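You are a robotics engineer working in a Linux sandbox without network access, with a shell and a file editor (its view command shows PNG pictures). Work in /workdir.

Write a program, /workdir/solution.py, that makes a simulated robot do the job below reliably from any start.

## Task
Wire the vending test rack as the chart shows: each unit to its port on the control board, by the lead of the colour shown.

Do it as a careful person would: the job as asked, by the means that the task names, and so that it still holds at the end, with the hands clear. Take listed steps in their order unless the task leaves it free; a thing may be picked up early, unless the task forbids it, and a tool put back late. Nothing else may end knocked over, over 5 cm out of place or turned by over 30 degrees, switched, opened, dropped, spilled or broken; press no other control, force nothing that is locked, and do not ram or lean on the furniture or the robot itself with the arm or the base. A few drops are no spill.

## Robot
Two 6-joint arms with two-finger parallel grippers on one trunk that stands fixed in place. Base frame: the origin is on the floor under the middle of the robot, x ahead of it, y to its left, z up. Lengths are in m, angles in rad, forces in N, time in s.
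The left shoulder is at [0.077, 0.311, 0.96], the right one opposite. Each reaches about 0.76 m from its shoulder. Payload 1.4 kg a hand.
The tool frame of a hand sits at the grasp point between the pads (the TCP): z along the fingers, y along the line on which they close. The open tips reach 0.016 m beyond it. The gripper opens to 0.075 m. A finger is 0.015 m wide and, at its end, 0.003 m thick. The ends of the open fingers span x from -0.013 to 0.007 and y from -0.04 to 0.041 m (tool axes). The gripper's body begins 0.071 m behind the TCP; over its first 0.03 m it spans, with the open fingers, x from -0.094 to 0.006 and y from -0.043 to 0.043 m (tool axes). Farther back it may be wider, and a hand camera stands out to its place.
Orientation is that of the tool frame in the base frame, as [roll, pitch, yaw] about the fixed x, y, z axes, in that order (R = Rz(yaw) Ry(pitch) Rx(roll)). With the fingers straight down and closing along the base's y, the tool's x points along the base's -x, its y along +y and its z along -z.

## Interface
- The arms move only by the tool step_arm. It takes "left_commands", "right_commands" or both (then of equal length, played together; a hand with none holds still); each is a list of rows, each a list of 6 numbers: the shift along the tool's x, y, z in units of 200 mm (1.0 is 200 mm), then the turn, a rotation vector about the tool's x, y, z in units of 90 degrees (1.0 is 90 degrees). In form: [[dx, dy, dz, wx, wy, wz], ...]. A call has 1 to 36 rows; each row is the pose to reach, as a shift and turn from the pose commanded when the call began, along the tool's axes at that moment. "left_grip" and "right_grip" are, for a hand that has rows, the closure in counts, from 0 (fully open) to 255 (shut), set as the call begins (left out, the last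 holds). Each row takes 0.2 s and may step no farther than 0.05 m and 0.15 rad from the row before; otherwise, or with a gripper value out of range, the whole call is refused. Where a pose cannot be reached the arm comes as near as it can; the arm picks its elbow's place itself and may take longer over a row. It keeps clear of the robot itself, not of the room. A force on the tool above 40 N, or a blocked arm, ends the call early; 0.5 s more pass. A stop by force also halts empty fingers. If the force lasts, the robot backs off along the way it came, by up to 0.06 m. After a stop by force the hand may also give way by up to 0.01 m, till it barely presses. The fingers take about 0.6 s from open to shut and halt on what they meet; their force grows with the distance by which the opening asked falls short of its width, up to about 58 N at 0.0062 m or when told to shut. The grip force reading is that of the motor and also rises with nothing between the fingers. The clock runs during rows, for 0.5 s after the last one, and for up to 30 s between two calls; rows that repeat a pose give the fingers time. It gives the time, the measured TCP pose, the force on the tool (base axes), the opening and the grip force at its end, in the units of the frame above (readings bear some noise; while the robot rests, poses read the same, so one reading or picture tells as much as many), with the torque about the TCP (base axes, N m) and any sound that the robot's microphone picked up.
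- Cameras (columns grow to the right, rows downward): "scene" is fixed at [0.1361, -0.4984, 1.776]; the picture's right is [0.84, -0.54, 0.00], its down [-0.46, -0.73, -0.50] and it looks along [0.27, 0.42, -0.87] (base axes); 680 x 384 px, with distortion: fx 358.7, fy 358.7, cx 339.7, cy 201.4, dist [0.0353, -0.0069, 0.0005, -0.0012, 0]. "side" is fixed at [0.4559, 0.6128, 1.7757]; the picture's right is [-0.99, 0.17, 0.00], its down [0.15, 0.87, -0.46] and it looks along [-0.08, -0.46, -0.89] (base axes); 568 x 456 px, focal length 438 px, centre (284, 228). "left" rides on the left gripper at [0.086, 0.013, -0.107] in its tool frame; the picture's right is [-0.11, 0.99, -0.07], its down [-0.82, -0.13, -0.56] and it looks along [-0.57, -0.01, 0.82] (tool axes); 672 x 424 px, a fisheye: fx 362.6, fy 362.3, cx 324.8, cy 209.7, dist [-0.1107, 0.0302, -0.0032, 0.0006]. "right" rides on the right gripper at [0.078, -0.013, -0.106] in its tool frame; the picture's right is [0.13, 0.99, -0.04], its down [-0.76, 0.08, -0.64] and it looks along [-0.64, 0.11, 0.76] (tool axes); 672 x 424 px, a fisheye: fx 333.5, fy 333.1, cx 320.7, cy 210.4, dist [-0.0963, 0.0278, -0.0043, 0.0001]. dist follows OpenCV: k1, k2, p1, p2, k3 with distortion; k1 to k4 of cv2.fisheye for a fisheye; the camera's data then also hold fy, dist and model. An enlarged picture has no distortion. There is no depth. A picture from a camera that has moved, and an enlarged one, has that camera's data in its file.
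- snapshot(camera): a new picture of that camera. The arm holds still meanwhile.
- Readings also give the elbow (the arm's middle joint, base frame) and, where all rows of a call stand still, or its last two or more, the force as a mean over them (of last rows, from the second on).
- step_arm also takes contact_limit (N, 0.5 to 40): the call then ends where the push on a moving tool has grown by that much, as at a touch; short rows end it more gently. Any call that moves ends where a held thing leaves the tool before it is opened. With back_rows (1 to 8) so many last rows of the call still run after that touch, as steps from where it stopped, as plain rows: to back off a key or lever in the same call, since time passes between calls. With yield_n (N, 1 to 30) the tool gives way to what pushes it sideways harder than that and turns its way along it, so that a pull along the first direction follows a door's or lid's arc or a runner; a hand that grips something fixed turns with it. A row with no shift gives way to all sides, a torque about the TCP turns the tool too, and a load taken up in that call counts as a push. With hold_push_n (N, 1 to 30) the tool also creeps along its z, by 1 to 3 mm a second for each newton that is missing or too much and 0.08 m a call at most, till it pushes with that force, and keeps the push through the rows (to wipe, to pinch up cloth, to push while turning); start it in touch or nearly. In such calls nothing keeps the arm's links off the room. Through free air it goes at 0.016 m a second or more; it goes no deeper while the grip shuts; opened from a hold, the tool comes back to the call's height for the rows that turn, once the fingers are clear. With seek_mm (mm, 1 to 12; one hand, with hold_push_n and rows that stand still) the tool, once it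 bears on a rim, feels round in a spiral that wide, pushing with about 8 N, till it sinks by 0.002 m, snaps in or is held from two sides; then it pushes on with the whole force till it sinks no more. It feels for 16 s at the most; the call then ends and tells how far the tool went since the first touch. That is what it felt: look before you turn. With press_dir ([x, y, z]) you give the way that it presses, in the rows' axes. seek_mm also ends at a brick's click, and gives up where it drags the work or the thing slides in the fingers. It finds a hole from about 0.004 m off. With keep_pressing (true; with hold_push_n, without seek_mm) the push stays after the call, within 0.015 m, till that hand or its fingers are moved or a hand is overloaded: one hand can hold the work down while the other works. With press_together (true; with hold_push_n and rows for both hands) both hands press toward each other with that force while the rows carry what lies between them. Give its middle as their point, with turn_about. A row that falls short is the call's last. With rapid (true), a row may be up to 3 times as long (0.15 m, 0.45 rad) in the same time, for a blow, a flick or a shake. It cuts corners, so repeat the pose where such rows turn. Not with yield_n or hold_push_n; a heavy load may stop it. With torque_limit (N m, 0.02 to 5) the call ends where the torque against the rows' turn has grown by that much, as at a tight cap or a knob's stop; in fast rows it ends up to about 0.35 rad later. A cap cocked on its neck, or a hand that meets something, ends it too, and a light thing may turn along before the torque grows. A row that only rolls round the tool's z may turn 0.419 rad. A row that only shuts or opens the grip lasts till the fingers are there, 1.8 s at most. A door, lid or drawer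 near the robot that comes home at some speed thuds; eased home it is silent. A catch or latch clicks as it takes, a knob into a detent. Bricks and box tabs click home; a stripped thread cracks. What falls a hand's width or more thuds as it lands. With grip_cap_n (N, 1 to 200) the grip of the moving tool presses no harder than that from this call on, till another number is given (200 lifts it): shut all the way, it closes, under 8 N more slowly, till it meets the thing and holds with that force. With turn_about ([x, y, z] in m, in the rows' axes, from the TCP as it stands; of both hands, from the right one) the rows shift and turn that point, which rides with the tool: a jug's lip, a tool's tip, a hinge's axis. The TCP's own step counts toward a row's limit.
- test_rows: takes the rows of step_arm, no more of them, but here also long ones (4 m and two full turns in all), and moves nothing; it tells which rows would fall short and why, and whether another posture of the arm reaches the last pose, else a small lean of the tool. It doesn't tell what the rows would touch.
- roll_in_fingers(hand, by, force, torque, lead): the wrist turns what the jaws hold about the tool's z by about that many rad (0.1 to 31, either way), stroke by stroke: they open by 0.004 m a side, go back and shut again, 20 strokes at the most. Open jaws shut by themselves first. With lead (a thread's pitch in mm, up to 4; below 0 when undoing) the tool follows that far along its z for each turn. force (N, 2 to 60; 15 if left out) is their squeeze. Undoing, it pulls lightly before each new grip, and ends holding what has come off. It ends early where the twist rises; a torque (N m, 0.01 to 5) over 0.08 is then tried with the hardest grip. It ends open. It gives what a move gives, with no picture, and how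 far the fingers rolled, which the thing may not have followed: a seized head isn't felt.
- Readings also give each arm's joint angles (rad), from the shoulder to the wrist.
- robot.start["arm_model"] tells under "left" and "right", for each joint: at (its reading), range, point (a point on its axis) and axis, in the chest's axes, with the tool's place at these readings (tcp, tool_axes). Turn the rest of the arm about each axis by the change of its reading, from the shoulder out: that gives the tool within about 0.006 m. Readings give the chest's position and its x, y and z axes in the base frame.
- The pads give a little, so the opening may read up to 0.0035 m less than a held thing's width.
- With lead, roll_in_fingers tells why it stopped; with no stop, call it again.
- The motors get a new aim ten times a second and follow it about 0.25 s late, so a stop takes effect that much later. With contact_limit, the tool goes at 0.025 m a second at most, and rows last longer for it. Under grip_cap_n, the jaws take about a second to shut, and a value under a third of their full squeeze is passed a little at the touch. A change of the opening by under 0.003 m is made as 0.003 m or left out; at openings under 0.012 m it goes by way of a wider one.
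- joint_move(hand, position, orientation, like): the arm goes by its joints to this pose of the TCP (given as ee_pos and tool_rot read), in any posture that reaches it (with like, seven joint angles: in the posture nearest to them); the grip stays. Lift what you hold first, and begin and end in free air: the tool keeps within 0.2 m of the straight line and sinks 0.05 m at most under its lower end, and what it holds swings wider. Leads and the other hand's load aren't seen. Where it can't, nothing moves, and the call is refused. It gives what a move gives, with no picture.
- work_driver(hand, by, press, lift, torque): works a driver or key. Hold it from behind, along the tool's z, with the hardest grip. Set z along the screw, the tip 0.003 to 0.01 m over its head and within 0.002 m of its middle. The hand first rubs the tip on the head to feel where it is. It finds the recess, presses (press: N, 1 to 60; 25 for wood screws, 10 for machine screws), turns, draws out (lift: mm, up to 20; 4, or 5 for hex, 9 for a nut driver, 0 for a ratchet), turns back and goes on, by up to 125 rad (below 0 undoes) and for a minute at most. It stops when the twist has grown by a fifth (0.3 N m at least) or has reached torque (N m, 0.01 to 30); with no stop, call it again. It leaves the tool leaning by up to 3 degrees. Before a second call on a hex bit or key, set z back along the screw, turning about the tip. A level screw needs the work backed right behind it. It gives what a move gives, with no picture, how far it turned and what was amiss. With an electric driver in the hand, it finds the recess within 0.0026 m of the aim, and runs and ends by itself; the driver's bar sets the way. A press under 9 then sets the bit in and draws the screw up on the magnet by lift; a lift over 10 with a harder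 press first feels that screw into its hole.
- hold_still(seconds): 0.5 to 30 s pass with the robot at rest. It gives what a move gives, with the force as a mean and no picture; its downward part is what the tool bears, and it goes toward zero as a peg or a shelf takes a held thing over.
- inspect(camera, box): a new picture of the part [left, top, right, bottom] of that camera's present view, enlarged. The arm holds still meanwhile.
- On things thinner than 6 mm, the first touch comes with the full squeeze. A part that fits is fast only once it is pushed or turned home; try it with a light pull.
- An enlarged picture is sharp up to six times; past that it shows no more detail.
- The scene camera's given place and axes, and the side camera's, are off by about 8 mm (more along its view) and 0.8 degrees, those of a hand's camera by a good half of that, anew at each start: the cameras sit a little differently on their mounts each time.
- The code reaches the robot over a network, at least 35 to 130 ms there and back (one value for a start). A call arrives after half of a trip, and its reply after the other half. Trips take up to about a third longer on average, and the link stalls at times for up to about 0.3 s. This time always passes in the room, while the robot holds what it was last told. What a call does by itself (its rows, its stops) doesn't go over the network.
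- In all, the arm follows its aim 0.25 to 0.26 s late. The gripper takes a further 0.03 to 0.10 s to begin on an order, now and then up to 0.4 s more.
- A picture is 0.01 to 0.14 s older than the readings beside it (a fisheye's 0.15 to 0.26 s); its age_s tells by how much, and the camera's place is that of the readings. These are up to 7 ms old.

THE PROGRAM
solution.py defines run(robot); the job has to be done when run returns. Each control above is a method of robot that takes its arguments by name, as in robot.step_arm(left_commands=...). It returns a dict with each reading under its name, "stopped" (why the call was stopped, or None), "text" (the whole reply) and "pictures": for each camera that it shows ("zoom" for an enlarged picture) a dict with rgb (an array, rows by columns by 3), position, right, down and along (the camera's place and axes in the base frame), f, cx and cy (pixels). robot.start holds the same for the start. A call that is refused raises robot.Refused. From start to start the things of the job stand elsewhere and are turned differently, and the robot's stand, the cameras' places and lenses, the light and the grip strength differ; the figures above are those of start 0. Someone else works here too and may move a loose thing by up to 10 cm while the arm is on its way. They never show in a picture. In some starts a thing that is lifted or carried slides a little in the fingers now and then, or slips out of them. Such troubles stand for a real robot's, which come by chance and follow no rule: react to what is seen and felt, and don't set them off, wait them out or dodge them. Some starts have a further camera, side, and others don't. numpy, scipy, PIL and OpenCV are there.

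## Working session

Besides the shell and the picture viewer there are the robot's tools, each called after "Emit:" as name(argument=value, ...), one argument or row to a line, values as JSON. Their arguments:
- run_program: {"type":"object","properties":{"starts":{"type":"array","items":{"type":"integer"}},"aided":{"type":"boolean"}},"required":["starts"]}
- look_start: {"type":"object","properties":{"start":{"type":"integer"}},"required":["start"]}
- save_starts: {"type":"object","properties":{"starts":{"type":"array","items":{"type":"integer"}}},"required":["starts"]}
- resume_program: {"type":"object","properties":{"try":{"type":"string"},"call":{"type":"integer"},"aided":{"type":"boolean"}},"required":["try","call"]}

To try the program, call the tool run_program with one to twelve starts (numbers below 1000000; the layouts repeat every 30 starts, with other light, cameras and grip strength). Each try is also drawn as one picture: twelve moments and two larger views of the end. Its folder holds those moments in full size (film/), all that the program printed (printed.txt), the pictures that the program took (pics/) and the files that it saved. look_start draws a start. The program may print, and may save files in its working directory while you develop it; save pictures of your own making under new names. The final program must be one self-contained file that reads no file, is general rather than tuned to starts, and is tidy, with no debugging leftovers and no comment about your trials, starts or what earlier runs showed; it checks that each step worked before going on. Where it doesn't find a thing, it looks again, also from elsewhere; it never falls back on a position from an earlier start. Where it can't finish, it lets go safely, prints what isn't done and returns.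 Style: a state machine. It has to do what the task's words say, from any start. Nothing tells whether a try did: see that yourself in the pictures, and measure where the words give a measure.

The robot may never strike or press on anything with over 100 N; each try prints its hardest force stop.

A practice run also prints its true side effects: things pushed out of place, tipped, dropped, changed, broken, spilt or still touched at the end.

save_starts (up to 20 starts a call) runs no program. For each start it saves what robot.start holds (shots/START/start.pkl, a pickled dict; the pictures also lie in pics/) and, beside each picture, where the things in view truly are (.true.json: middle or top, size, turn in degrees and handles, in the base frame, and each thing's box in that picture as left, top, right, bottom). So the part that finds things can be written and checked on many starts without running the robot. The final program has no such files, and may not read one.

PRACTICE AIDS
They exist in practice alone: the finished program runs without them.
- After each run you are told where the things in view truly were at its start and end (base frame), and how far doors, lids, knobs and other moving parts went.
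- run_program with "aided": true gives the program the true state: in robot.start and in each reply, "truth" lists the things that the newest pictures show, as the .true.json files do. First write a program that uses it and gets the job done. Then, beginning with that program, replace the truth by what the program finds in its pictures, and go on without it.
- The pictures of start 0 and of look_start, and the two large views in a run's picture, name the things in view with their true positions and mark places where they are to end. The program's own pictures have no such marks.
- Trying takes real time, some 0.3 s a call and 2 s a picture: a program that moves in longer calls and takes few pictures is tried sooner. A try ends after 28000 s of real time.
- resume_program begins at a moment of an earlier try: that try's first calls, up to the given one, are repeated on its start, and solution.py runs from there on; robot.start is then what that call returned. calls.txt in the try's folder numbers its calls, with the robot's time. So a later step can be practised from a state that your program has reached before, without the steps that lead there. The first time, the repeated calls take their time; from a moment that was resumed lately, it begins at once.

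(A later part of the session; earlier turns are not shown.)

```bash
cd /workdir && cat dev/p8_job.py
```

```text
# ---------------------------------------------------------------------------------------------- the job

# Poses of the left hand as (x, y, z, heading, lean); the right hand mirrors them.
FIRST_SIGHTS = ((0.38, 0.1, 0.94, 0, 28), (0.3, 0.15, 0.97, -10, 35), (0.44, 0.1, 0.97, -15, 30))
RACK_SIGHTS = ((-0.1, 0, 0.13, 0, 38), (-0.09, 0.13, 0.12, -10, 38), (-0.1, 0.28, 0.17, -30, 25),
               (0.04, 0.42, 0.16, 0, 15), (-0.09, 0.14, 0.24, -5, 15))
CHART_SIGHTS = ((-0.07, 0.03, 0.32, 0, 55), (-0.1, 0.12, 0.36, -10, 50), (-0.04, -0.03, 0.34, -5, 45))
LOOKOUTS = (((-0.06, 0.15, 0.25, 0, 5), (-0.1, 0.13, 0)), ((0.04, 0.33, 0.25, 0, 25), (0.15, 0.36, 0)),
            ((0.04, 0.48, 0.25, -10, 25), (0.1, 0.46, 0)), ((-0.03, 0.3, 0.24, -10, 12), (-0.07, 0.29, 0)),
            ((0.1, 0.33, 0.26, -65, 20), (0.15, 0.29, 0)), ((-0.05, 0.03, 0.2, -20, 20), (-0.09, 0.03, 0)),
            ((0.2, 0.3, 0.36, 0, 25), (0.2, 0.3, 0)))
SOCKET_SIGHTS = ((-0.035, 0, 0.13, 32), (-0.03, 0.04, 0.16, 20), (-0.045, -0.04, 0.12, 36))
HOIST_HEIGHT = 0.43
TIPPINGS = (-1, 1, 0, -1, 1)
SEARCH = 0.0015 * np.array([(0, 0), (0, 0), (0, 1), (0, -1), (1, 0), (-1, 0)])
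FLEX = 0.00022
HOME_WITHIN = 0.0026
PICKS_PER_LEAD = 12


class Lead:
    def __init__(self, unit_name, colour, port):
        self.unit, self.colour, self.port = unit_name, colour, port
        self.shape = ROUND if port in ROUND_SOCKETS else FLAT
        self.span = SOCKETS[unit_name] - SOCKETS[port]
        self.picks = 0


class Job:
    """The state machine. Each state does one step, checks it and returns the next state."""

    def __init__(self, robot):
        self.scene = Scene()
        self.hands = [Hand(robot, name, self.scene) for name in ("left", "right")]
        self.hands[1].partner, self.hands[0].partner = self.hands
        self.hand = self.hands[0]
        self.leads = []
        self.lead = self.socket = self.grasp = self.goal = None
        self.cables, self.misses, self.freeings = [], 0, 0
        self.latched, self.standing_out, self.reviewed = set(), set(), set()
        self.repushes = dict.fromkeys(SOCKETS, 0)

    def use(self, hand):
        hand.partner.park()
        self.hand = hand
        return hand

    def open_sockets(self, lead):
        return [socket for socket in (lead.port, lead.unit) if socket not in self.scene.filled]

    def sight_rack(self):
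        """Places the hand against the rack anew. If the rack was moved, all else is moved in its frame."""
        hand = self.hand
        rack = track_rack(hand.look(np.array([0, np.clip(hand.tool[1, 3], -0.22, 0.21), SOCKET_HEIGHT]), 0.75))
        if rack is None:
            rack = find_rack(hand.picture([0, -0.2], 1.0))
        if rack is None:
            return False
        before = hand.base, hand.tool
        hand.anchor(rack)
        if norm((hand.tool - before[1])[:3, 3]) > 0.015:
            change = hand.base @ inv(before[0])
            self.scene.carry_over(change)
            hand.partner.base = change @ hand.partner.base
        return True

    def calibrate(self):
        """Finds the rack with each hand, and from several sights of it how the arm and its camera truly stand."""
        for hand in self.hands:
            self.use(hand)
            sights, views = [], []
            for group in (FIRST_SIGHTS, RACK_SIGHTS):
                for sight in group:
                    hand.move(hand.mirrored(*sight), rest=1)
                    views.append(hand.picture([0, -0.2], 1.0))
                    rack = find_rack(views[-1])
                    if rack is not None:
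                        sights.append((hand.angles, inv(rack) @ views[-1].camera))
                    if sights and group is FIRST_SIGHTS:
                        break
                if group is RACK_SIGHTS:
                    hand.centre_camera(views)
                if not sights or not hand.calibrate(sights):
                    return self.finish
        return self.study_chart

    def study_chart(self):
        for hand, sight in itertools.product(self.hands[::-1], CHART_SIGHTS):
            self.use(hand).travel(hand.mirrored(*sight))
            view = hand.look(np.array([0.2, 0, 0.12]), 0.8)
            self.scene.chart = find_chart(view)
            rows = None if self.scene.chart is None else read_chart(view, self.scene.chart)
            if rows:
                self.leads = sorted((Lead(*row) for row in rows), key=lambda lead: abs(lead.span))
                return self.survey
        return self.finish

    def look_out(self, lookout):
        self.hand.travel(self.hand.mirrored(*lookout[0]), width=OPEN)
        return self.hand.look(np.multiply(lookout[1], [1, self.hand.side, 1]), 0.85)

    def survey(self):
        views = []
        for hand in self.hands[::-1]:
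            self.use(hand)
            views += [self.look_out(lookout) for lookout in LOOKOUTS[:3]]
        self.scene.table_middle[:2], self.scene.table_radius = find_table(views)
        for lead in self.leads:
            found = [hit for view in views for hit in find_plugs(view, lead.colour, lead.shape, self.scene.hidden)]
            self.scene.loose[lead.colour] = [plug for plug, sureness in distinct(found)[:2] if sureness > SURE]
        return self.choose_lead

    def choose_lead(self):
        """Goes on with the first lead that is not done. When none is left, every plug gets a last look."""
        for self.lead in self.leads:
            if self.open_sockets(self.lead) and self.lead.picks < PICKS_PER_LEAD:
                self.lead.picks += 1
                self.use(self.hands[SOCKETS[self.lead.unit] < 0])
                return self.locate
        for self.socket in sorted(self.scene.filled - self.reviewed, key=SOCKETS.get):
            self.lead = next(lead for lead in self.leads if self.socket in (lead.port, lead.unit))
            self.use(self.hands[SOCKETS[self.lead.unit] < 0])
            self.reviewed.add(self.socket)
            return self.check
        return self.finish

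    def locate(self):
        """Finds the lead's loose plugs and their cables, looking first where they were last."""
        hand, lead, scene = self.hand, self.lead, self.scene
        wanted, found, self.cables = len(self.open_sockets(lead)), [], []
        last = np.mean([plug[:3, 3] for plug in scene.loose[lead.colour] or [seat(lead.unit)]], 0) * [1, hand.side, 1]
        for lookout in sorted(LOOKOUTS, key=lambda lookout: norm(last - lookout[1])):
            view = self.look_out(lookout)
            for hit in find_plugs(view, lead.colour, lead.shape, scene.hidden)[:4]:
                if len(found) < wanted and len(distinct(found + [hit])) > len(found):
                    hit = hit if hit[1] > SURE + 0.1 else hand.confirm(lead, hit[0])
                    if hit[1] > SURE:
                        found = distinct(found + [hit])
                        self.cables.append(trace_cable(view, lead.colour, hit[0]))
            if len(found) == wanted:
                break
        scene.loose[lead.colour] = [plug for plug, _ in found]
        if not found:
            lead.picks += 4
            return self.choose_lead
        return self.plan

    def pairs(self):
        """The loose plugs, each with the socket that leaves the cable uncrossed, in the order of work."""
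        lead, plugs, sockets = self.lead, self.scene.loose[self.lead.colour], self.open_sockets(self.lead)
        if len(plugs) < len(sockets) and in_front(plugs[0]):
            return [(plugs[0], min(sockets, key=lambda socket: abs(SOCKETS[socket] - plugs[0][1, 3])))]
        leftward = np.cross(UP, sum(plug[:3, 0] for plug in plugs))
        pairs = list(zip(sorted(plugs, key=lambda plug: np.sign(lead.span) * plug[:3, 3] @ leftward), sockets))
        short_of_unit = sum(plug[1, 3] - SOCKETS[socket] for plug, socket in pairs) * lead.span < 0
        return pairs[::-1] if short_of_unit and all(map(in_front, plugs)) else pairs

    def plan(self):
        """Picks the plug to take next and where it goes: to a socket if it can, else to a better place."""
        hand, lead, pairs = self.hand, self.lead, self.pairs()
        trials = [(*pairs[0], (40, 43, 37), (0, -12, 12, -24, 24), [seat(pairs[0][1])])]
        for turn, (plug, socket) in itertools.product((0, 180), pairs):
            y = SOCKETS[socket] if in_front(plug) else hand.side * (0.23 if socket == lead.port else 0.3)
            heading = wrap(heading_of(plug) / 2 + np.pi) if turn else hand.side * 0.25 * (not in_front(plug))
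            yaws = turn + np.array([0, -12, 12, -24, 24, -35, 35, -45, 45])
            trials.append((plug, None, (30, 20, 40, 10, 47, 0, -10), yaws, [level([-0.07, y, PLUG_HEIGHT], heading)]))
        for plug, self.socket, leans, yaws, goals in trials:
            planned = hand.plan_grasp(plug, lead.shape.width, self.scene.others(plug), leans, yaws, goals)
            if planned:
                self.grasp, self.goal = planned
                return self.pick
        return self.drag

    def drag(self):
        """Draws a plug that cannot be grasped where it lies into the open, by its cable."""
        hand, lead = self.hand, self.lead
        for index, cable in itertools.product(range(6, 38, 3), self.cables):
            if index + 2 >= len(cable):
                continue
            point, along = cable[index] + 0.0015 * UP, cable[index - 2] - cable[index + 2]
            heading = np.arctan2(along[1], along[0])
            if in_front(pose(cable[0])):
                goal = level(point + [-0.1 - cable[0, 0], -0.02 * hand.side, 0.01], heading / 2)
            else:
                nearer = max(0.06, norm((cable[0] - hand.shoulder)[:2]) - 0.57)
                goal = level([point[0] - nearer, hand.side * np.clip(abs(point[1]), 0.39, 0.46), 0.012], heading / 2)
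            planned = hand.plan_grasp(level(point, heading), 2 * CABLE_RADIUS, self.scene.others(None),
                                      (30, 40, 20, 46), (0, -20, 20, -40, 40, -55, 55), [goal], tilts=[0])
            if planned:
                break
        else:
            lead.picks += 4
            return self.choose_lead
        self.grasp = grasp = planned[0]
        hand.travel(shifted(grasp.tool(), 0.03 * UP), width=grasp.opening)
        if not hand.settle(shifted(grasp.tool(), 0.004 * UP), 0.005):
            return self.withdraw
        hand.drive([hand.loaded(shifted(grasp.tool(), -0.003 * UP), point, -2 * UP)] * 2)
        hand.grip(0)
        if not hand.pull(shifted(grasp.tool(), 0.025 * UP), shifted(goal @ grasp.hold, 0.015 * UP), goal @ grasp.hold):
            return self.put_back
        hand.let_go(0.05 * UP)
        return self.choose_lead

    def pick(self):
        """Comes down on the plug in stages, looking where it lies each time, and grips it."""
        hand, lead, grasp = self.hand, self.lead, self.grasp
        rest = [plug for plug in self.scene.loose[lead.colour] if plug is not grasp.plug]
        hand.travel(shifted(grasp.tool(), 0.045 * UP), width=grasp.opening)
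        for height, reach, within in ((0.018, 0.015, 0.01), (0, 0.006, 0.0022)):
            plug, sureness = hand.confirm(lead, grasp.plug, reach)
            if sureness > (LIKELY if norm((plug - grasp.plug)[:2, 3]) < reach / 2 else SURE + 0.05):
                grasp.plug = plug
            elif height and not hand.failed_near(grasp.plug):
                return self.withdraw
            if height and not hand.solve([grasp.tool()], 0)[1][0]:
                return self.drag
            if not hand.settle(shifted(grasp.tool(), height * UP), within):
                return self.withdraw
        hand.grip(0)
        hand.hold = grasp.hold
        if not hand.has_plug(lead.shape):
            return self.withdraw
        hand.move(shifted(hand.aim, 0.03 * UP - 0.008 * hand.held[:3, 0]), step=0.015)
        self.scene.loose[lead.colour] = rest
        self.misses = self.freeings = 0
        return self.carry if in_front(grasp.plug) or len(self.open_sockets(lead)) == 1 else self.hoist

    def withdraw(self):
        """Gives up a grasp, so that another is tried next."""
        self.hand.failed_grasps.append(self.grasp.tool())
        self.hand.let_go(0.05 * UP)
        return self.choose_lead

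    def hoist(self):
        """Lifts the lead till it hangs free."""
        hand, side = self.hand, self.hand.side
        x, y = hand.held[:2, 3] * [1, side]
        lifts = [level([x - 0.03, side * (y + 0.02), 0.2], heading_of(hand.held) / 2),
                 level([min(x, 0.16), side * max(y, 0.41), HOIST_HEIGHT], 0)]
        hangs = hand.pull(shifted(hand.aim, 0.1 * UP), *[hand.within_reach(T @ hold_at(40 * DEG)) for T in lifts])
        return self.land if hangs else self.free

    def land(self):
        """Takes the hanging lead round the rack's end and lands its other plug in front."""
        hand, side = self.hand, self.hand.side
        if not hand.has_plug(self.lead.shape):
            return self.recover
        landing = side * 0.24 if self.socket else self.goal[1, 3]
        way = [(-0.04, side * 0.4, HOIST_HEIGHT), (-0.02, landing, HOIST_HEIGHT), (-0.06, landing, 0.24)]
        way = [hand.within_reach(pose(place) @ hold_at(40 * DEG)) for place in way]
        if hand.move(*way[:2], step=0.02, rest=5) or hand.move(way[2], step=0.012):
            return self.recover
        self.scene.loose[self.lead.colour] = []
        return self.carry

    def free(self):
        """The cable is caught under the rack: the other hand tips the rack while this one draws the lead out."""
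        hand = self.hand
        if self.freeings == len(TIPPINGS) or not hand.has_plug(self.lead.shape):
            return self.put_back
        tipping = TIPPINGS[self.freeings]
        self.freeings += 1
        slack = shifted(self.grasp.tool(), [-0.01, 0, 0.04])
        hand.move(slack, step=0.02)
        if tipping:
            hand.partner.tip_rack(tipping)
        aside = pose([np.clip(slack[0, 3], 0.12, 0.2), 0.46 * hand.side, 0.04], slack[:3, :3])
        above = level([0.13, 0.42 * hand.side, HOIST_HEIGHT], 0) @ hold_at(40 * DEG)
        hand.pull(hand.within_reach(aside))
        hand.move(pose(hand.tool[:3, 3], hand.aim[:3, :3]))
        length = norm(hand.tool[:3, 3] - [0.1, 0.3 * hand.side, 0])
        free = hand.pull(pose([0.13, (0.3 + 0.5 * length) * hand.side, max(0.8 * length, 0.06)], slack[:3, :3]), above)
        free = free or not tipping and hand.tug() and hand.pull(above)
        hand.partner.lower_rack()
        return self.land if free else self.free

    def put_back(self):
        hand = self.hand
        hand.move(shifted(self.grasp.tool(), 0.07 * UP), self.grasp.tool(), step=0.02)
        hand.let_go(0.05 * UP)
        self.lead.picks += 2
        return self.choose_lead

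    def carry(self):
        hand, shape = self.hand, self.lead.shape
        offset = -(shape.nose + 0.012) * AHEAD if self.socket else 0.03 * UP
        hand.travel(shifted(self.goal, offset + 0.015 * (UP - AHEAD)) @ hand.hold, step=0.02)
        if not hand.has_plug(shape) or self.socket and not self.sight_rack():
            return self.recover
        hand.measure_hold(self.lead)
        hand.correct(shifted(self.goal, offset) @ hand.hold)
        return self.align if self.socket else self.lay_down

    def lay_down(self):
        hand = self.hand
        hand.correct(shifted(self.goal, 0.002 * UP) @ hand.hold)
        self.scene.loose[self.lead.colour].append(hand.held)
        hand.let_go(0.05 * UP)
        return self.choose_lead

    def recover(self):
        """Puts down what is left in the fingers, to take it anew."""
        hand = self.hand
        hand.hold = hold_at(35 * DEG)
        self.socket, self.goal = None, pose([-0.07, np.clip(hand.tool[1, 3], -0.3, 0.3), PLUG_HEIGHT])
        hand.travel(shifted(self.goal, 0.03 * UP) @ hand.hold, step=0.02)
        return self.lay_down

    def align(self):
        """Brings the plug's tip just before the socket, a little to one side or another after a miss."""
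        hand, shape = self.hand, self.lead.shape
        if self.misses >= len(SEARCH) or not hand.measure_hold(self.lead) or not hand.can_insert():
            return self.recover
        self.goal = shifted(seat(self.socket), np.r_[0, SEARCH[self.misses]] + 0.0006 * UP)
        for gap in (0.007, 0.004, 0.003, 0.0025, 0.002):
            hand.correct(shifted(self.goal, -(shape.nose + gap) * AHEAD) @ hand.hold)
            if not self.sight_rack():
                return self.recover
            if gap < 0.005 and norm((apply(hand.held, shape.tip) - self.goal[:3, 3])[1:]) < 0.0011:
                return self.enter
        return self.back_out

    def depth(self):
        """How far the held plug's nose is in its socket."""
        return apply(self.hand.held, self.lead.shape.tip)[0]

    def press(self, force, sideways=0.0):
        along = self.hand.held[0, 3] - self.goal[0, 3] + 0.002 * (force > 0)
        return self.hand.press(shifted(self.goal, along * AHEAD), force, sideways)

    def enter(self):
        hand, shape = self.hand, self.lead.shape
        hand.snaps = 0
        hand.correct(shifted(self.goal, (0.002 - shape.nose) * AHEAD) @ hand.hold, step=0.003)
        for force in (3, 6, 9):
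            self.press(force)
            if force > 3 and self.sight_rack() and self.depth() > 0.002:
                return self.push
        self.press(0)
        return self.back_out

    def back_out(self):
        hand = self.hand
        self.misses += 1
        for force in (-4, -8, -12):
            if self.depth() > 0.003:
                self.press(force)
        hand.move(shifted(self.goal, -(self.lead.shape.nose + 0.013) * AHEAD) @ hand.hold, rest=1)
        return self.align

    def push(self):
        """Pushes harder and harder, at last with a wiggle, till the plug snaps in or the rack gives way."""
        hand, nose = self.hand, self.lead.shape.nose
        for force in range(10, 25 if self.repushes[self.socket] > 1 else 23, 2):
            wiggle = 2 * (force > 14) * (-1) ** (force // 2)
            if hand.snaps or self.press(force, wiggle) or self.depth() > nose + 0.003 + FLEX * force:
                break
        self.press(3)
        if hand.snaps:
            self.latched.add(self.socket)
        elif self.socket not in self.latched and self.sight_rack() and self.depth() < nose - 0.002:
            return self.back_out
        self.press(-2)
        self.press(0)
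        hand.let_go([-0.015, 0, 0.04])
        return self.check

    def look_at_socket(self, lead, socket):
        """The pose of the plug in this socket, or None if none is seen there from any of three places."""
        hand = self.hand
        for x, y, z, lean in SOCKET_SIGHTS:
            hand.travel(hand.within_reach(pose([x, SOCKETS[socket] + y, z], tool_axes(0, lean * DEG))), rest=1)
            plug = hand.in_socket(lead, socket) if self.sight_rack() else None
            if plug is not None:
                return plug
        return None

    def check(self):
        """Looks whether the plug is home. One that stands out or has not snapped in is pushed again."""
        lead, socket = self.lead, self.socket
        plug = self.look_at_socket(lead, socket)
        self.scene.filled.discard(socket)
        self.standing_out.discard(socket)
        if plug is None and socket in self.reviewed:
            self.latched.discard(socket)
            self.reviewed.discard(socket)
        if plug is not None:
            if plug[0, 3] < -BODY_HALF - HOME_WITHIN:
                self.standing_out.add(socket)
            if socket not in self.latched - self.standing_out and self.repushes[socket] < 3:
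                self.repushes[socket] += 1
                self.grasp = Grasp(pose(plug[:3, 3]), np.eye(4), hold_at(40 * DEG), lead.shape.width + 0.013)
                return self.regrip
        if plug is not None or socket in self.latched:
            self.scene.filled.add(socket)
        return self.choose_lead

    def regrip(self):
        hand, grasp = self.hand, self.grasp
        hand.travel(shifted(grasp.tool(), [-0.012, 0, 0.03]), width=grasp.opening)
        for height in (0.012, 0, 0):
            if not self.sight_rack():
                return self.check
            hand.correct(shifted(grasp.tool(), height * UP))
        hand.grip(0)
        if not hand.has_plug(self.lead.shape):
            hand.let_go([-0.015, 0, 0.04])
            return self.check
        hand.hold, hand.snaps = inv(grasp.plug) @ hand.tool, 0
        self.goal, self.misses = seat(self.socket), 0
        return self.push

    def finish(self):
        for hand in self.hands:
            hand.park()
        if not self.leads:
            print("Nothing is wired: the rack or its chart could not be made out.")
        for lead in self.leads:
            for socket in (lead.port, lead.unit):
                if socket not in self.scene.filled - self.standing_out:
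                    print(f"Not done: the {lead.colour} lead is not home in {socket}.")


def in_front(plug):
    return plug[0, 3] < -0.015 and abs(plug[1, 3]) < 0.34


def run(robot):
    state = Job(robot).calibrate
    while state:
        state = state()
```

```bash
cd /workdir && cat dev/p1_geom.py dev/p2_rack.py dev/p6_scene.py
```

```text
"""Wires the vending test rack as its chart shows.

The hand cameras read the chart, locate the rack by its socket plates and fit a model to each plug, on the
table and in the fingers. A state machine then takes plug after plug to its socket and checks that it is home.
Poses are 4x4 matrices in the rack's frame: its origin is on the table under the middle of the front face, x goes
into the rack, y to the left and z up. Lengths are in m, angles in rad.
"""
import itertools

import cv2
import numpy as np
from scipy import ndimage
from scipy.optimize import least_squares, linear_sum_assignment
from scipy.spatial.transform import Rotation

DEG = np.pi / 180
AHEAD, LEFT, UP = np.eye(3)


# ---------------------------------------------------------------------------------------------- geometry

def pose(position=(0, 0, 0), rotation=None):
    T = np.eye(4)
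    T[:3, 3] = position
    if rotation is not None:
        T[:3, :3] = rotation
    return T


def rot(vector):
    return Rotation.from_rotvec(vector).as_matrix()


def rotvec(matrix):
    return Rotation.from_matrix(matrix).as_rotvec()


def inv(T):
    return pose(-T[:3, :3].T @ T[:3, 3], T[:3, :3].T)


def apply(T, points):
    return np.asarray(points) @ T[:3, :3].T + T[:3, 3]


def shifted(T, shift):
    return pose(T[:3, 3] + shift, T[:3, :3])


def nudged(T, step):
    """T shifted by step[:3] and turned by step[3:6], in its own axes."""
    return T @ pose(step[:3], rot(step[3:6]))


def difference(A, B):
    """The shift and the turn, in fixed axes, that lead from pose A to pose B."""
    return B[:3, 3] - A[:3, 3], rotvec(B[:3, :3] @ A[:3, :3].T)


def between(A, B, step, turn_step):
    """Evenly spaced poses from A (left out) to B."""
    shift, turn = difference(A, B)
    count = int(max(1, np.ceil(norm(shift) / step), np.ceil(norm(turn) / turn_step)))
    return [pose(A[:3, 3] + shift * k / count, rot(turn * k / count) @ A[:3, :3]) for k in range(1, count + 1)]


def route(waypoints, step):
    return [T for A, B in zip(waypoints, waypoints[1:]) for T in between(A, B, step, 0.13)]


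def norm(vectors):
    return np.linalg.norm(vectors, axis=-1)


def unit(vectors):
    return vectors / np.maximum(norm(vectors), 1e-12)[..., None]


def wrap(angle):
    return (angle + np.pi) % (2 * np.pi) - np.pi


def heading_of(T):
    return np.arctan2(T[1, 0], T[0, 0])


def level(position, heading):
    return pose(position, rot(UP * heading))


def ramp(values, low, high):
    return np.clip((values - low) / (high - low), 0, 1)


def tool_axes(heading, lean, side=0.0):
    """Fingers down with the camera behind them, leant forward, tipped sideways and turned to a heading."""
    return rot(UP * heading) @ rot([side, 0, 0]) @ rot([0, -lean, 0]) @ np.diag([-1.0, 1.0, -1.0])


class View:
    """An undistorted picture and the pose of its camera (x right, y down, z along the view)."""

    def __init__(self, picture, camera):
        self.rgb = np.asarray(picture["rgb"], np.float32)
        self.f = float(picture["f"])
        self.centre = np.array([picture["cx"], picture["cy"]], float)
        self.camera = camera
        self.tints = {}

    def tint(self, colour, blur=0.0):
        if colour not in self.tints:
            self.tints[colour] = tint(cv2.GaussianBlur(self.rgb, (0, 0), 0.6), colour)
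        return cv2.GaussianBlur(self.tints[colour], (0, 0), blur) if blur > 0.6 else self.tints[colour]

    def scale(self, point):
        """Pixels to the metre at this point."""
        return self.f / max((point - self.camera[:3, 3]) @ self.camera[:3, 2], 0.02)

    def project(self, points, frame=None):
        local = apply(inv(self.camera) if frame is None else inv(self.camera) @ frame, points)
        return local[..., :2] / np.maximum(local[..., 2:], 1e-4) * self.f + self.centre

    def rays(self, pixels):
        plane = (np.asarray(pixels) - self.centre) / self.f
        return np.concatenate([plane, np.ones_like(plane[..., :1])], -1) @ self.camera[:3, :3].T

    def at_height(self, pixels, height):
        rays = self.rays(pixels)
        return self.camera[:3, 3] + rays * ((height - self.camera[2, 3]) / np.minimum(rays[..., 2:], -1e-3))

    def holds(self, pixels, margin=2):
        size = np.array(self.rgb.shape[1::-1])
        return ((pixels >= margin) & (pixels <= size - 1 - margin)).all(-1)


def sample(image, pixels):
    """Bilinear samples of an image at pixels of any leading shape."""
    flat = np.clip(pixels, -9, 9000).reshape(-1, 2).astype(np.float32)
    padded = np.concatenate([flat, np.zeros((-len(flat) % 512 or 512, 2), np.float32)]).reshape(-1, 512, 2)
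    values = cv2.remap(image, padded, None, cv2.INTER_LINEAR, borderMode=cv2.BORDER_REPLICATE)
    return values.reshape((-1,) + image.shape[2:])[:len(flat)].reshape(pixels.shape[:-1] + image.shape[2:])


def find_steps(image, pixels, normals, reach, blur=1.0):
    """Where the image falls (a coloured one: changes) most along each normal: offsets and step heights."""
    pad = 3 * blur + 1
    offsets = np.arange(-reach - pad, reach + pad + 0.01, 0.5)
    profiles = sample(image, pixels[:, None] + offsets[:, None] * normals[:, None])
    fall = -ndimage.gaussian_filter1d(profiles, 2 * blur, axis=1, order=1, mode="nearest") * 5 * np.hypot(blur, 1)
    if image.ndim == 3:
        fall = norm(fall)
    nearness = np.where(np.abs(offsets) <= reach, 1 - 0.3 * (offsets / reach) ** 2, 0)
    peak = np.clip(np.argmax(fall * nearness, 1), 1, len(offsets) - 2)
    before, at, after = (fall[np.arange(len(pixels)), peak + k] for k in (-1, 0, 1))
    curve = np.minimum(before - 2 * at + after, -1e-9)
    is_peak = (at >= before) & (at >= after)
    return offsets[peak] + np.clip(0.25 * (before - after) / curve, -0.5, 0.5), at * is_peak


def robust_fit(residuals, priors, size, scale, rounds=6):
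    """Gauss-Newton for a small step: residuals (in pixels) beyond scale fade out, priors always count."""
    step = np.zeros(size)
    base, held = residuals(step), priors(step)
    probes = np.eye(size) * 1e-5
    J = np.stack([residuals(probe) - base for probe in probes], 1) / 1e-5
    P = np.stack([priors(probe) - held for probe in probes], 1) / 1e-5
    for k in range(rounds):
        width = scale * max(1, 3 - k)
        weights = 1 / (1 + ((base + J @ step) / width) ** 2) ** 2 / scale ** 2
        step = -np.linalg.solve(J.T @ (J * weights[:, None]) + P.T @ P, J.T @ (weights * base) + P.T @ held)
    return step, base + J @ step


# ---------------------------------------------------------------------------------------------- the rack

SOCKETS = {"COINS": 0.268, "KEYPAD": 0.178, "A": 0.108, "B": 0.067, "C": 0.026, "D": -0.015, "E": -0.056,
           "BILLS": -0.126, "DISPLAY": -0.207, "MOTOR": -0.279}
ROUND_SOCKETS = ("C", "D", "DISPLAY", "MOTOR")
SOCKET_HEIGHT = 0.045
FOOT_Y, FOOT_FRICTION, SLIDING_FORCE = 0.28, 0.6, 14
REAR_TOPS = {"left": (0.088, 0.245, 0.124), "right": (0.088, -0.145, 0.110)}
FRONT_TOP = (0, -0.108, 0.096)
PLATE = np.array([0.0150, 0.0135])
RACK_PARTS = np.array([[[-0.003, -0.315, 0], [0.098, 0.315, 0.012]], [[0, 0.225, 0], [0.088, 0.310, 0.124]],
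                       [[-0.007, 0.232, 0.082], [0, 0.302, 0.118]], [[0, 0.138, 0], [0.088, 0.217, 0.084]],
                       [[0, -0.080, 0], [0.088, 0.131, 0.082]], [[0.02, -0.070, 0], [0.08, 0.210, 0.097]],
                       [[0, -0.164, 0], [0.088, -0.088, 0.110]], [[-0.007, -0.160, 0.083], [0, -0.092, 0.103]],
                       [[0, -0.240, 0], [0.088, -0.172, 0.106]], [[0, -0.307, 0], [0.088, -0.250, 0.083]],
                       [[0.024, -0.299, 0], [0.064, -0.259, 0.098]]])


def rims(rectangles):
    """Points on the rims of rectangles (middle and half size, in y and z), with the outward direction at each."""
    points, outward = [], []
    for (middle, half), axis, sign in itertools.product(rectangles, (0, 1), (-1, 1)):
        for along in np.linspace(-0.8, 0.8, 9):
            points.append(np.r_[0, middle + np.roll([sign, along], axis) * half])
            outward.append(np.r_[0, np.roll([sign, 0], axis)])
    return np.array(points), np.array(outward, float)


PLATE_POINTS, PLATE_OUTWARD = rims([((y, SOCKET_HEIGHT), PLATE) for y in SOCKETS.values()])


def paleness(view):
    return view.rgb[..., :2].min(-1)


def fit_rims(view, points, darkward, face, reach, tilt_spread):
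    """Fits the rims on a flat face to the picture from a near guess. Gives its pose and the matched points."""
    pale = paleness(view)
    guess, swell, matched = face, 0.0, np.zeros(len(points), bool)
    for span in (reach, reach / 2, reach / 4, 0, 0):
        pixels = view.project(points, face)
        along = unit(view.project(points + 1e-3 * np.cross([1, 0, 0], darkward), face) - pixels)
        across = view.project(points + 1e-3 * darkward, face) - pixels
        across -= along * (across * along).sum(1, keepdims=True)
        seen = view.holds(pixels, 5)
        if seen.sum() < 20:
            return face, np.zeros_like(matched)
        normals = unit(across)
        span = max(2.5, span * 1e3 * np.median(norm(across[seen])))
        offsets, heights = find_steps(pale, pixels, normals, span)
        found = pixels + offsets[:, None] * normals
        use = seen & (heights > np.maximum(10, 0.22 * sample(pale, found - 2 * normals)))
        if use.sum() < 20:
            return face, np.zeros_like(matched)

        def residuals(step):
            moved = view.project(points[use], nudged(face, step))
            return ((moved - found[use]) * normals[use]).sum(1) + swell + step[6]

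        def priors(step):
            shift, turn = difference(guess, nudged(face, step))
            return np.r_[shift / 0.03, turn / tilt_spread, (swell + step[6]) / 0.3]

        step, errors = robust_fit(residuals, priors, 7, max(0.4, span / 6))
        face, swell = nudged(face, step), swell + step[6]
        matched = use.copy()
        matched[use] = np.abs(errors) < 0.7
    return face, matched


def refine_rack(view, rack, tilt_spread):
    return fit_rims(view, PLATE_POINTS, PLATE_OUTWARD, rack, 0.004, tilt_spread)


def track_rack(view):
    """The rack's pose in a picture that shows it within a few centimetres of where it is expected, or None."""
    pale = np.log(cv2.GaussianBlur(paleness(view), (0, 0), 1.5) + 8)
    shifts = np.mgrid[-32:33:8, -90:91:3, -15:16:3].reshape(3, -1).T * 1e-3
    inner, outer = (view.project((PLATE_POINTS + side * PLATE_OUTWARD)[2::4] + shifts[:, None])
                    for side in (-0.003, 0.003))
    contrast = (np.clip(sample(pale, inner) - sample(pale, outer), -0.5, 0.5) * view.holds(outer)).sum(1)
    near = np.abs(shifts[:, 1]) < 0.02
    guesses = np.unique([np.zeros(3), shifts[np.argmax(contrast * near)], shifts[np.argmax(contrast)]], axis=0)
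    fits = []
    for guess in guesses:
        rack, matched = refine_rack(view, pose(guess), 1 * DEG + norm(guess))
        moved = apply(rack, view.camera[:3, 3]) - view.camera[:3, 3]
        per_plate = matched.reshape(len(SOCKETS), -1).sum(1)
        evidence = per_plate[per_plate >= 9].sum()
        fits.append((0.85 * evidence - 20 if abs(moved[1]) > 0.02 else evidence - 400 * norm(moved), rack))
    evidence, rack = max(fits, key=lambda fit: fit[0])
    return rack if evidence >= 32 else None


def pale_quadrangles(view):
    """The corners of every pale quadrangle with a hole in its middle."""
    pale = cv2.GaussianBlur(paleness(view), (0, 0), 0.7)
    found = []
    for threshold in sorted(range(45, 225, 15), key=lambda level: abs(level - 125)):
        contours, tree = cv2.findContours((pale > threshold).astype(np.uint8), cv2.RETR_CCOMP, cv2.CHAIN_APPROX_NONE)
        for index, hole in enumerate(contours):
            if tree[0, index, 3] < 0:
                continue
            rim = contours[tree[0, index, 3]]
            area = cv2.contourArea(rim)
            if not (150 < area < 20000 and 0.015 < cv2.contourArea(hole) / area < 0.3):
                continue
            centre = hole[:, 0].mean(0)
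            corners = cv2.approxPolyDP(rim, 0.12 * np.sqrt(area), True)[:, 0].astype(float)
            if (len(corners) == 4 and norm(corners.mean(0) - centre) < 0.1 * np.sqrt(area)
                    and all(norm(centre - other.mean(0)) > 5 for other in found)):
                found.append(corners)
    return found


def find_rack(view):
    """The rack's pose from any picture that shows four or more of its plates, or None."""
    plates = sorted(pale_quadrangles(view), key=lambda corners: -unit(view.rays(corners.mean(0))[:2])[1])
    signs = np.array([[1, 1], [1, -1], [-1, -1], [-1, 1]])
    model = np.array([[[0, y + dy, SOCKET_HEIGHT + dz] for dy, dz in signs * PLATE] for y in SOCKETS.values()])
    K = np.array([[view.f, 0, view.centre[0]], [0, view.f, view.centre[1]], [0, 0, 1]])
    guesses = {}
    for first in range(len(plates) - 1):
        ordered = []
        for corners in plates:
            middle = corners.mean(0)
            upward = view.project(view.camera[:3, 3] + view.rays(middle) + 0.01 * UP) - middle
            axes = unit(np.array([plates[first].mean(0) - plates[first + 1].mean(0), upward]))
            ordered.append(corners[np.argmax((corners - middle) @ np.linalg.pinv(axes) @ signs.T, 0)])
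        ordered = np.array(ordered)
        for socket in range(len(model) - 1):
            seen, known = np.array([first, first + 1]), np.array([socket, socket + 1])
            for tolerance in (0.6, 0.4, 0.25, 0.15):
                _, turn, shift = cv2.solvePnP(model[known].reshape(-1, 3), ordered[seen].reshape(-1, 2), K, None,
                                              flags=cv2.SOLVEPNP_SQPNP)
                rack = view.camera @ pose(shift.ravel(), rot(turn.ravel()))
                misses = norm(ordered[:, None] - view.project(model, rack)).mean(2)
                seen, known = np.nonzero(misses < tolerance * norm(ordered[:, :1] - ordered[:, 3:]))
                if len(seen) < 3:
                    break
            if len(seen) >= 4 and rack[2, 2] > np.cos(25 * DEG):
                guesses[tuple(seen), tuple(known)] = rack
    fits = [refine_rack(view, guess, 10 * DEG) for guess in guesses.values()]
    rack, matched = max(fits, key=lambda fit: fit[1].sum(), default=(None, np.zeros(1)))
    return rack if matched.sum() >= 150 else None


# ---------------------------------------------------------------------------------------------- room for the hand

FINGER_PROFILE = np.array([[-0.094, -0.070], [-0.094, -0.061], [-0.077, -0.057], [-0.057, -0.047], [-0.040, -0.033],
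                           [-0.023, -0.015], [-0.013, 0], [0, 0.016], [0.006, 0.016], [0.006, 0], [0.006, -0.02],
                           [0.006, -0.045], [0.006, -0.070]])


def hand_spheres(arm, width):
    """Middles (in the tool's frame) and radii of spheres that stand for fingers, gripper body and camera."""
    profile = np.concatenate([FINGER_PROFILE, (FINGER_PROFILE[1:] + FINGER_PROFILE[:-1]) / 2])
    fingers = [[x, sign * (width / 2 + np.interp(-z, [-0.016, 0, 0.06], [0.003, 0.006, 0.025])), z, 0]
               for x, z in profile for sign in (-1, 1)]
    body = itertools.product((-0.072, -0.044, -0.016), (-0.022, 0.022), (-0.093, -0.125), [0.024])
    wrist = [[-0.044, 0, z, 0.04] for z in (-0.16, -0.2, -0.24)] + [[-0.135, 0, -0.17, 0.055]]
    camera = np.linspace([*apply(arm.mount, [0, 0, -0.02]), 0.024], [0, 0, -0.13, 0.012], 5)
    spheres = np.array([*fingers, *body, *wrist, *camera])
    return spheres[:, :3], spheres[:, 3]


def box_distance(points, frame, boxes):
    """The distance from each point to the nearest of these boxes (below zero: inside it)."""
    local = apply(inv(frame), points).astype(np.float32)
    nearest = np.inf
    for low, high in boxes.astype(np.float32):
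        out = np.maximum(low - local, local - high)
        nearest = np.minimum(nearest, norm(np.maximum(out, 0)) + np.minimum(out.max(-1), 0))
    return nearest


def seat(socket):
    """The pose of a plug that is home in this socket."""
    return pose([-BODY_HALF, SOCKETS[socket], SOCKET_HEIGHT])


class Scene:
    """What is known of the things round the rack."""

    def __init__(self):
        self.chart = None
        self.table_middle, self.table_radius = np.zeros(3), np.inf
        self.loose = {colour: [] for colour in INKS}
        self.filled = set()

    def fixtures(self):
        chart = [] if self.chart is None else [(self.chart, CHART_SHEET)]
        return [(np.eye(4), RACK_PARTS), *chart, *[(seat(socket), PLUG_BOX) for socket in self.filled]]

    def others(self, plug):
        return [other for plugs in self.loose.values() for other in plugs if other is not plug]

    def inside_edge(self, places):
        return self.table_radius - norm((places - self.table_middle)[..., :2])

    def hidden(self, view, places):
        """Which places are off the table, or behind the rack or the chart as this camera sees them."""
        hidden = self.inside_edge(places) < 0
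        for frame, boxes in self.fixtures():
            local = apply(inv(frame), places)[:, None]
            sight = apply(inv(frame), view.camera[:3, 3]) - local
            crossings = (boxes.transpose(1, 0, 2)[:, None] - local) / np.where(sight == 0, 1e-9, sight)
            hidden |= (np.maximum(crossings.min(0).max(-1), 0) < np.minimum(crossings.max(0).min(-1), 1)).any(1)
        return hidden

    def room(self, arm, poses, width, plugs=()):
        """The gap between the hand, at each of these poses, and the rack, the chart and the plugs."""
        middles, radii = hand_spheres(arm, width)
        poses = np.asarray(poses)
        points = middles @ poses[:, :3, :3].transpose(0, 2, 1) + poses[:, None, :3, 3]
        things = self.fixtures() + [(plug, PLUG_BOX) for plug in plugs]
        gaps = [box_distance(points, *thing) for thing in things] + [points[..., 2] + 0.02 * (radii == 0)]
        return (np.min(gaps, 0) - radii).min(1)

    def carry_over(self, change):
        """Moves all that is known into the frame of a rack that stands elsewhere."""
        self.chart = None if self.chart is None else change @ self.chart
        self.table_middle = apply(change, self.table_middle)
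        self.loose = {colour: [change @ plug for plug in plugs] for colour, plugs in self.loose.items()}
```

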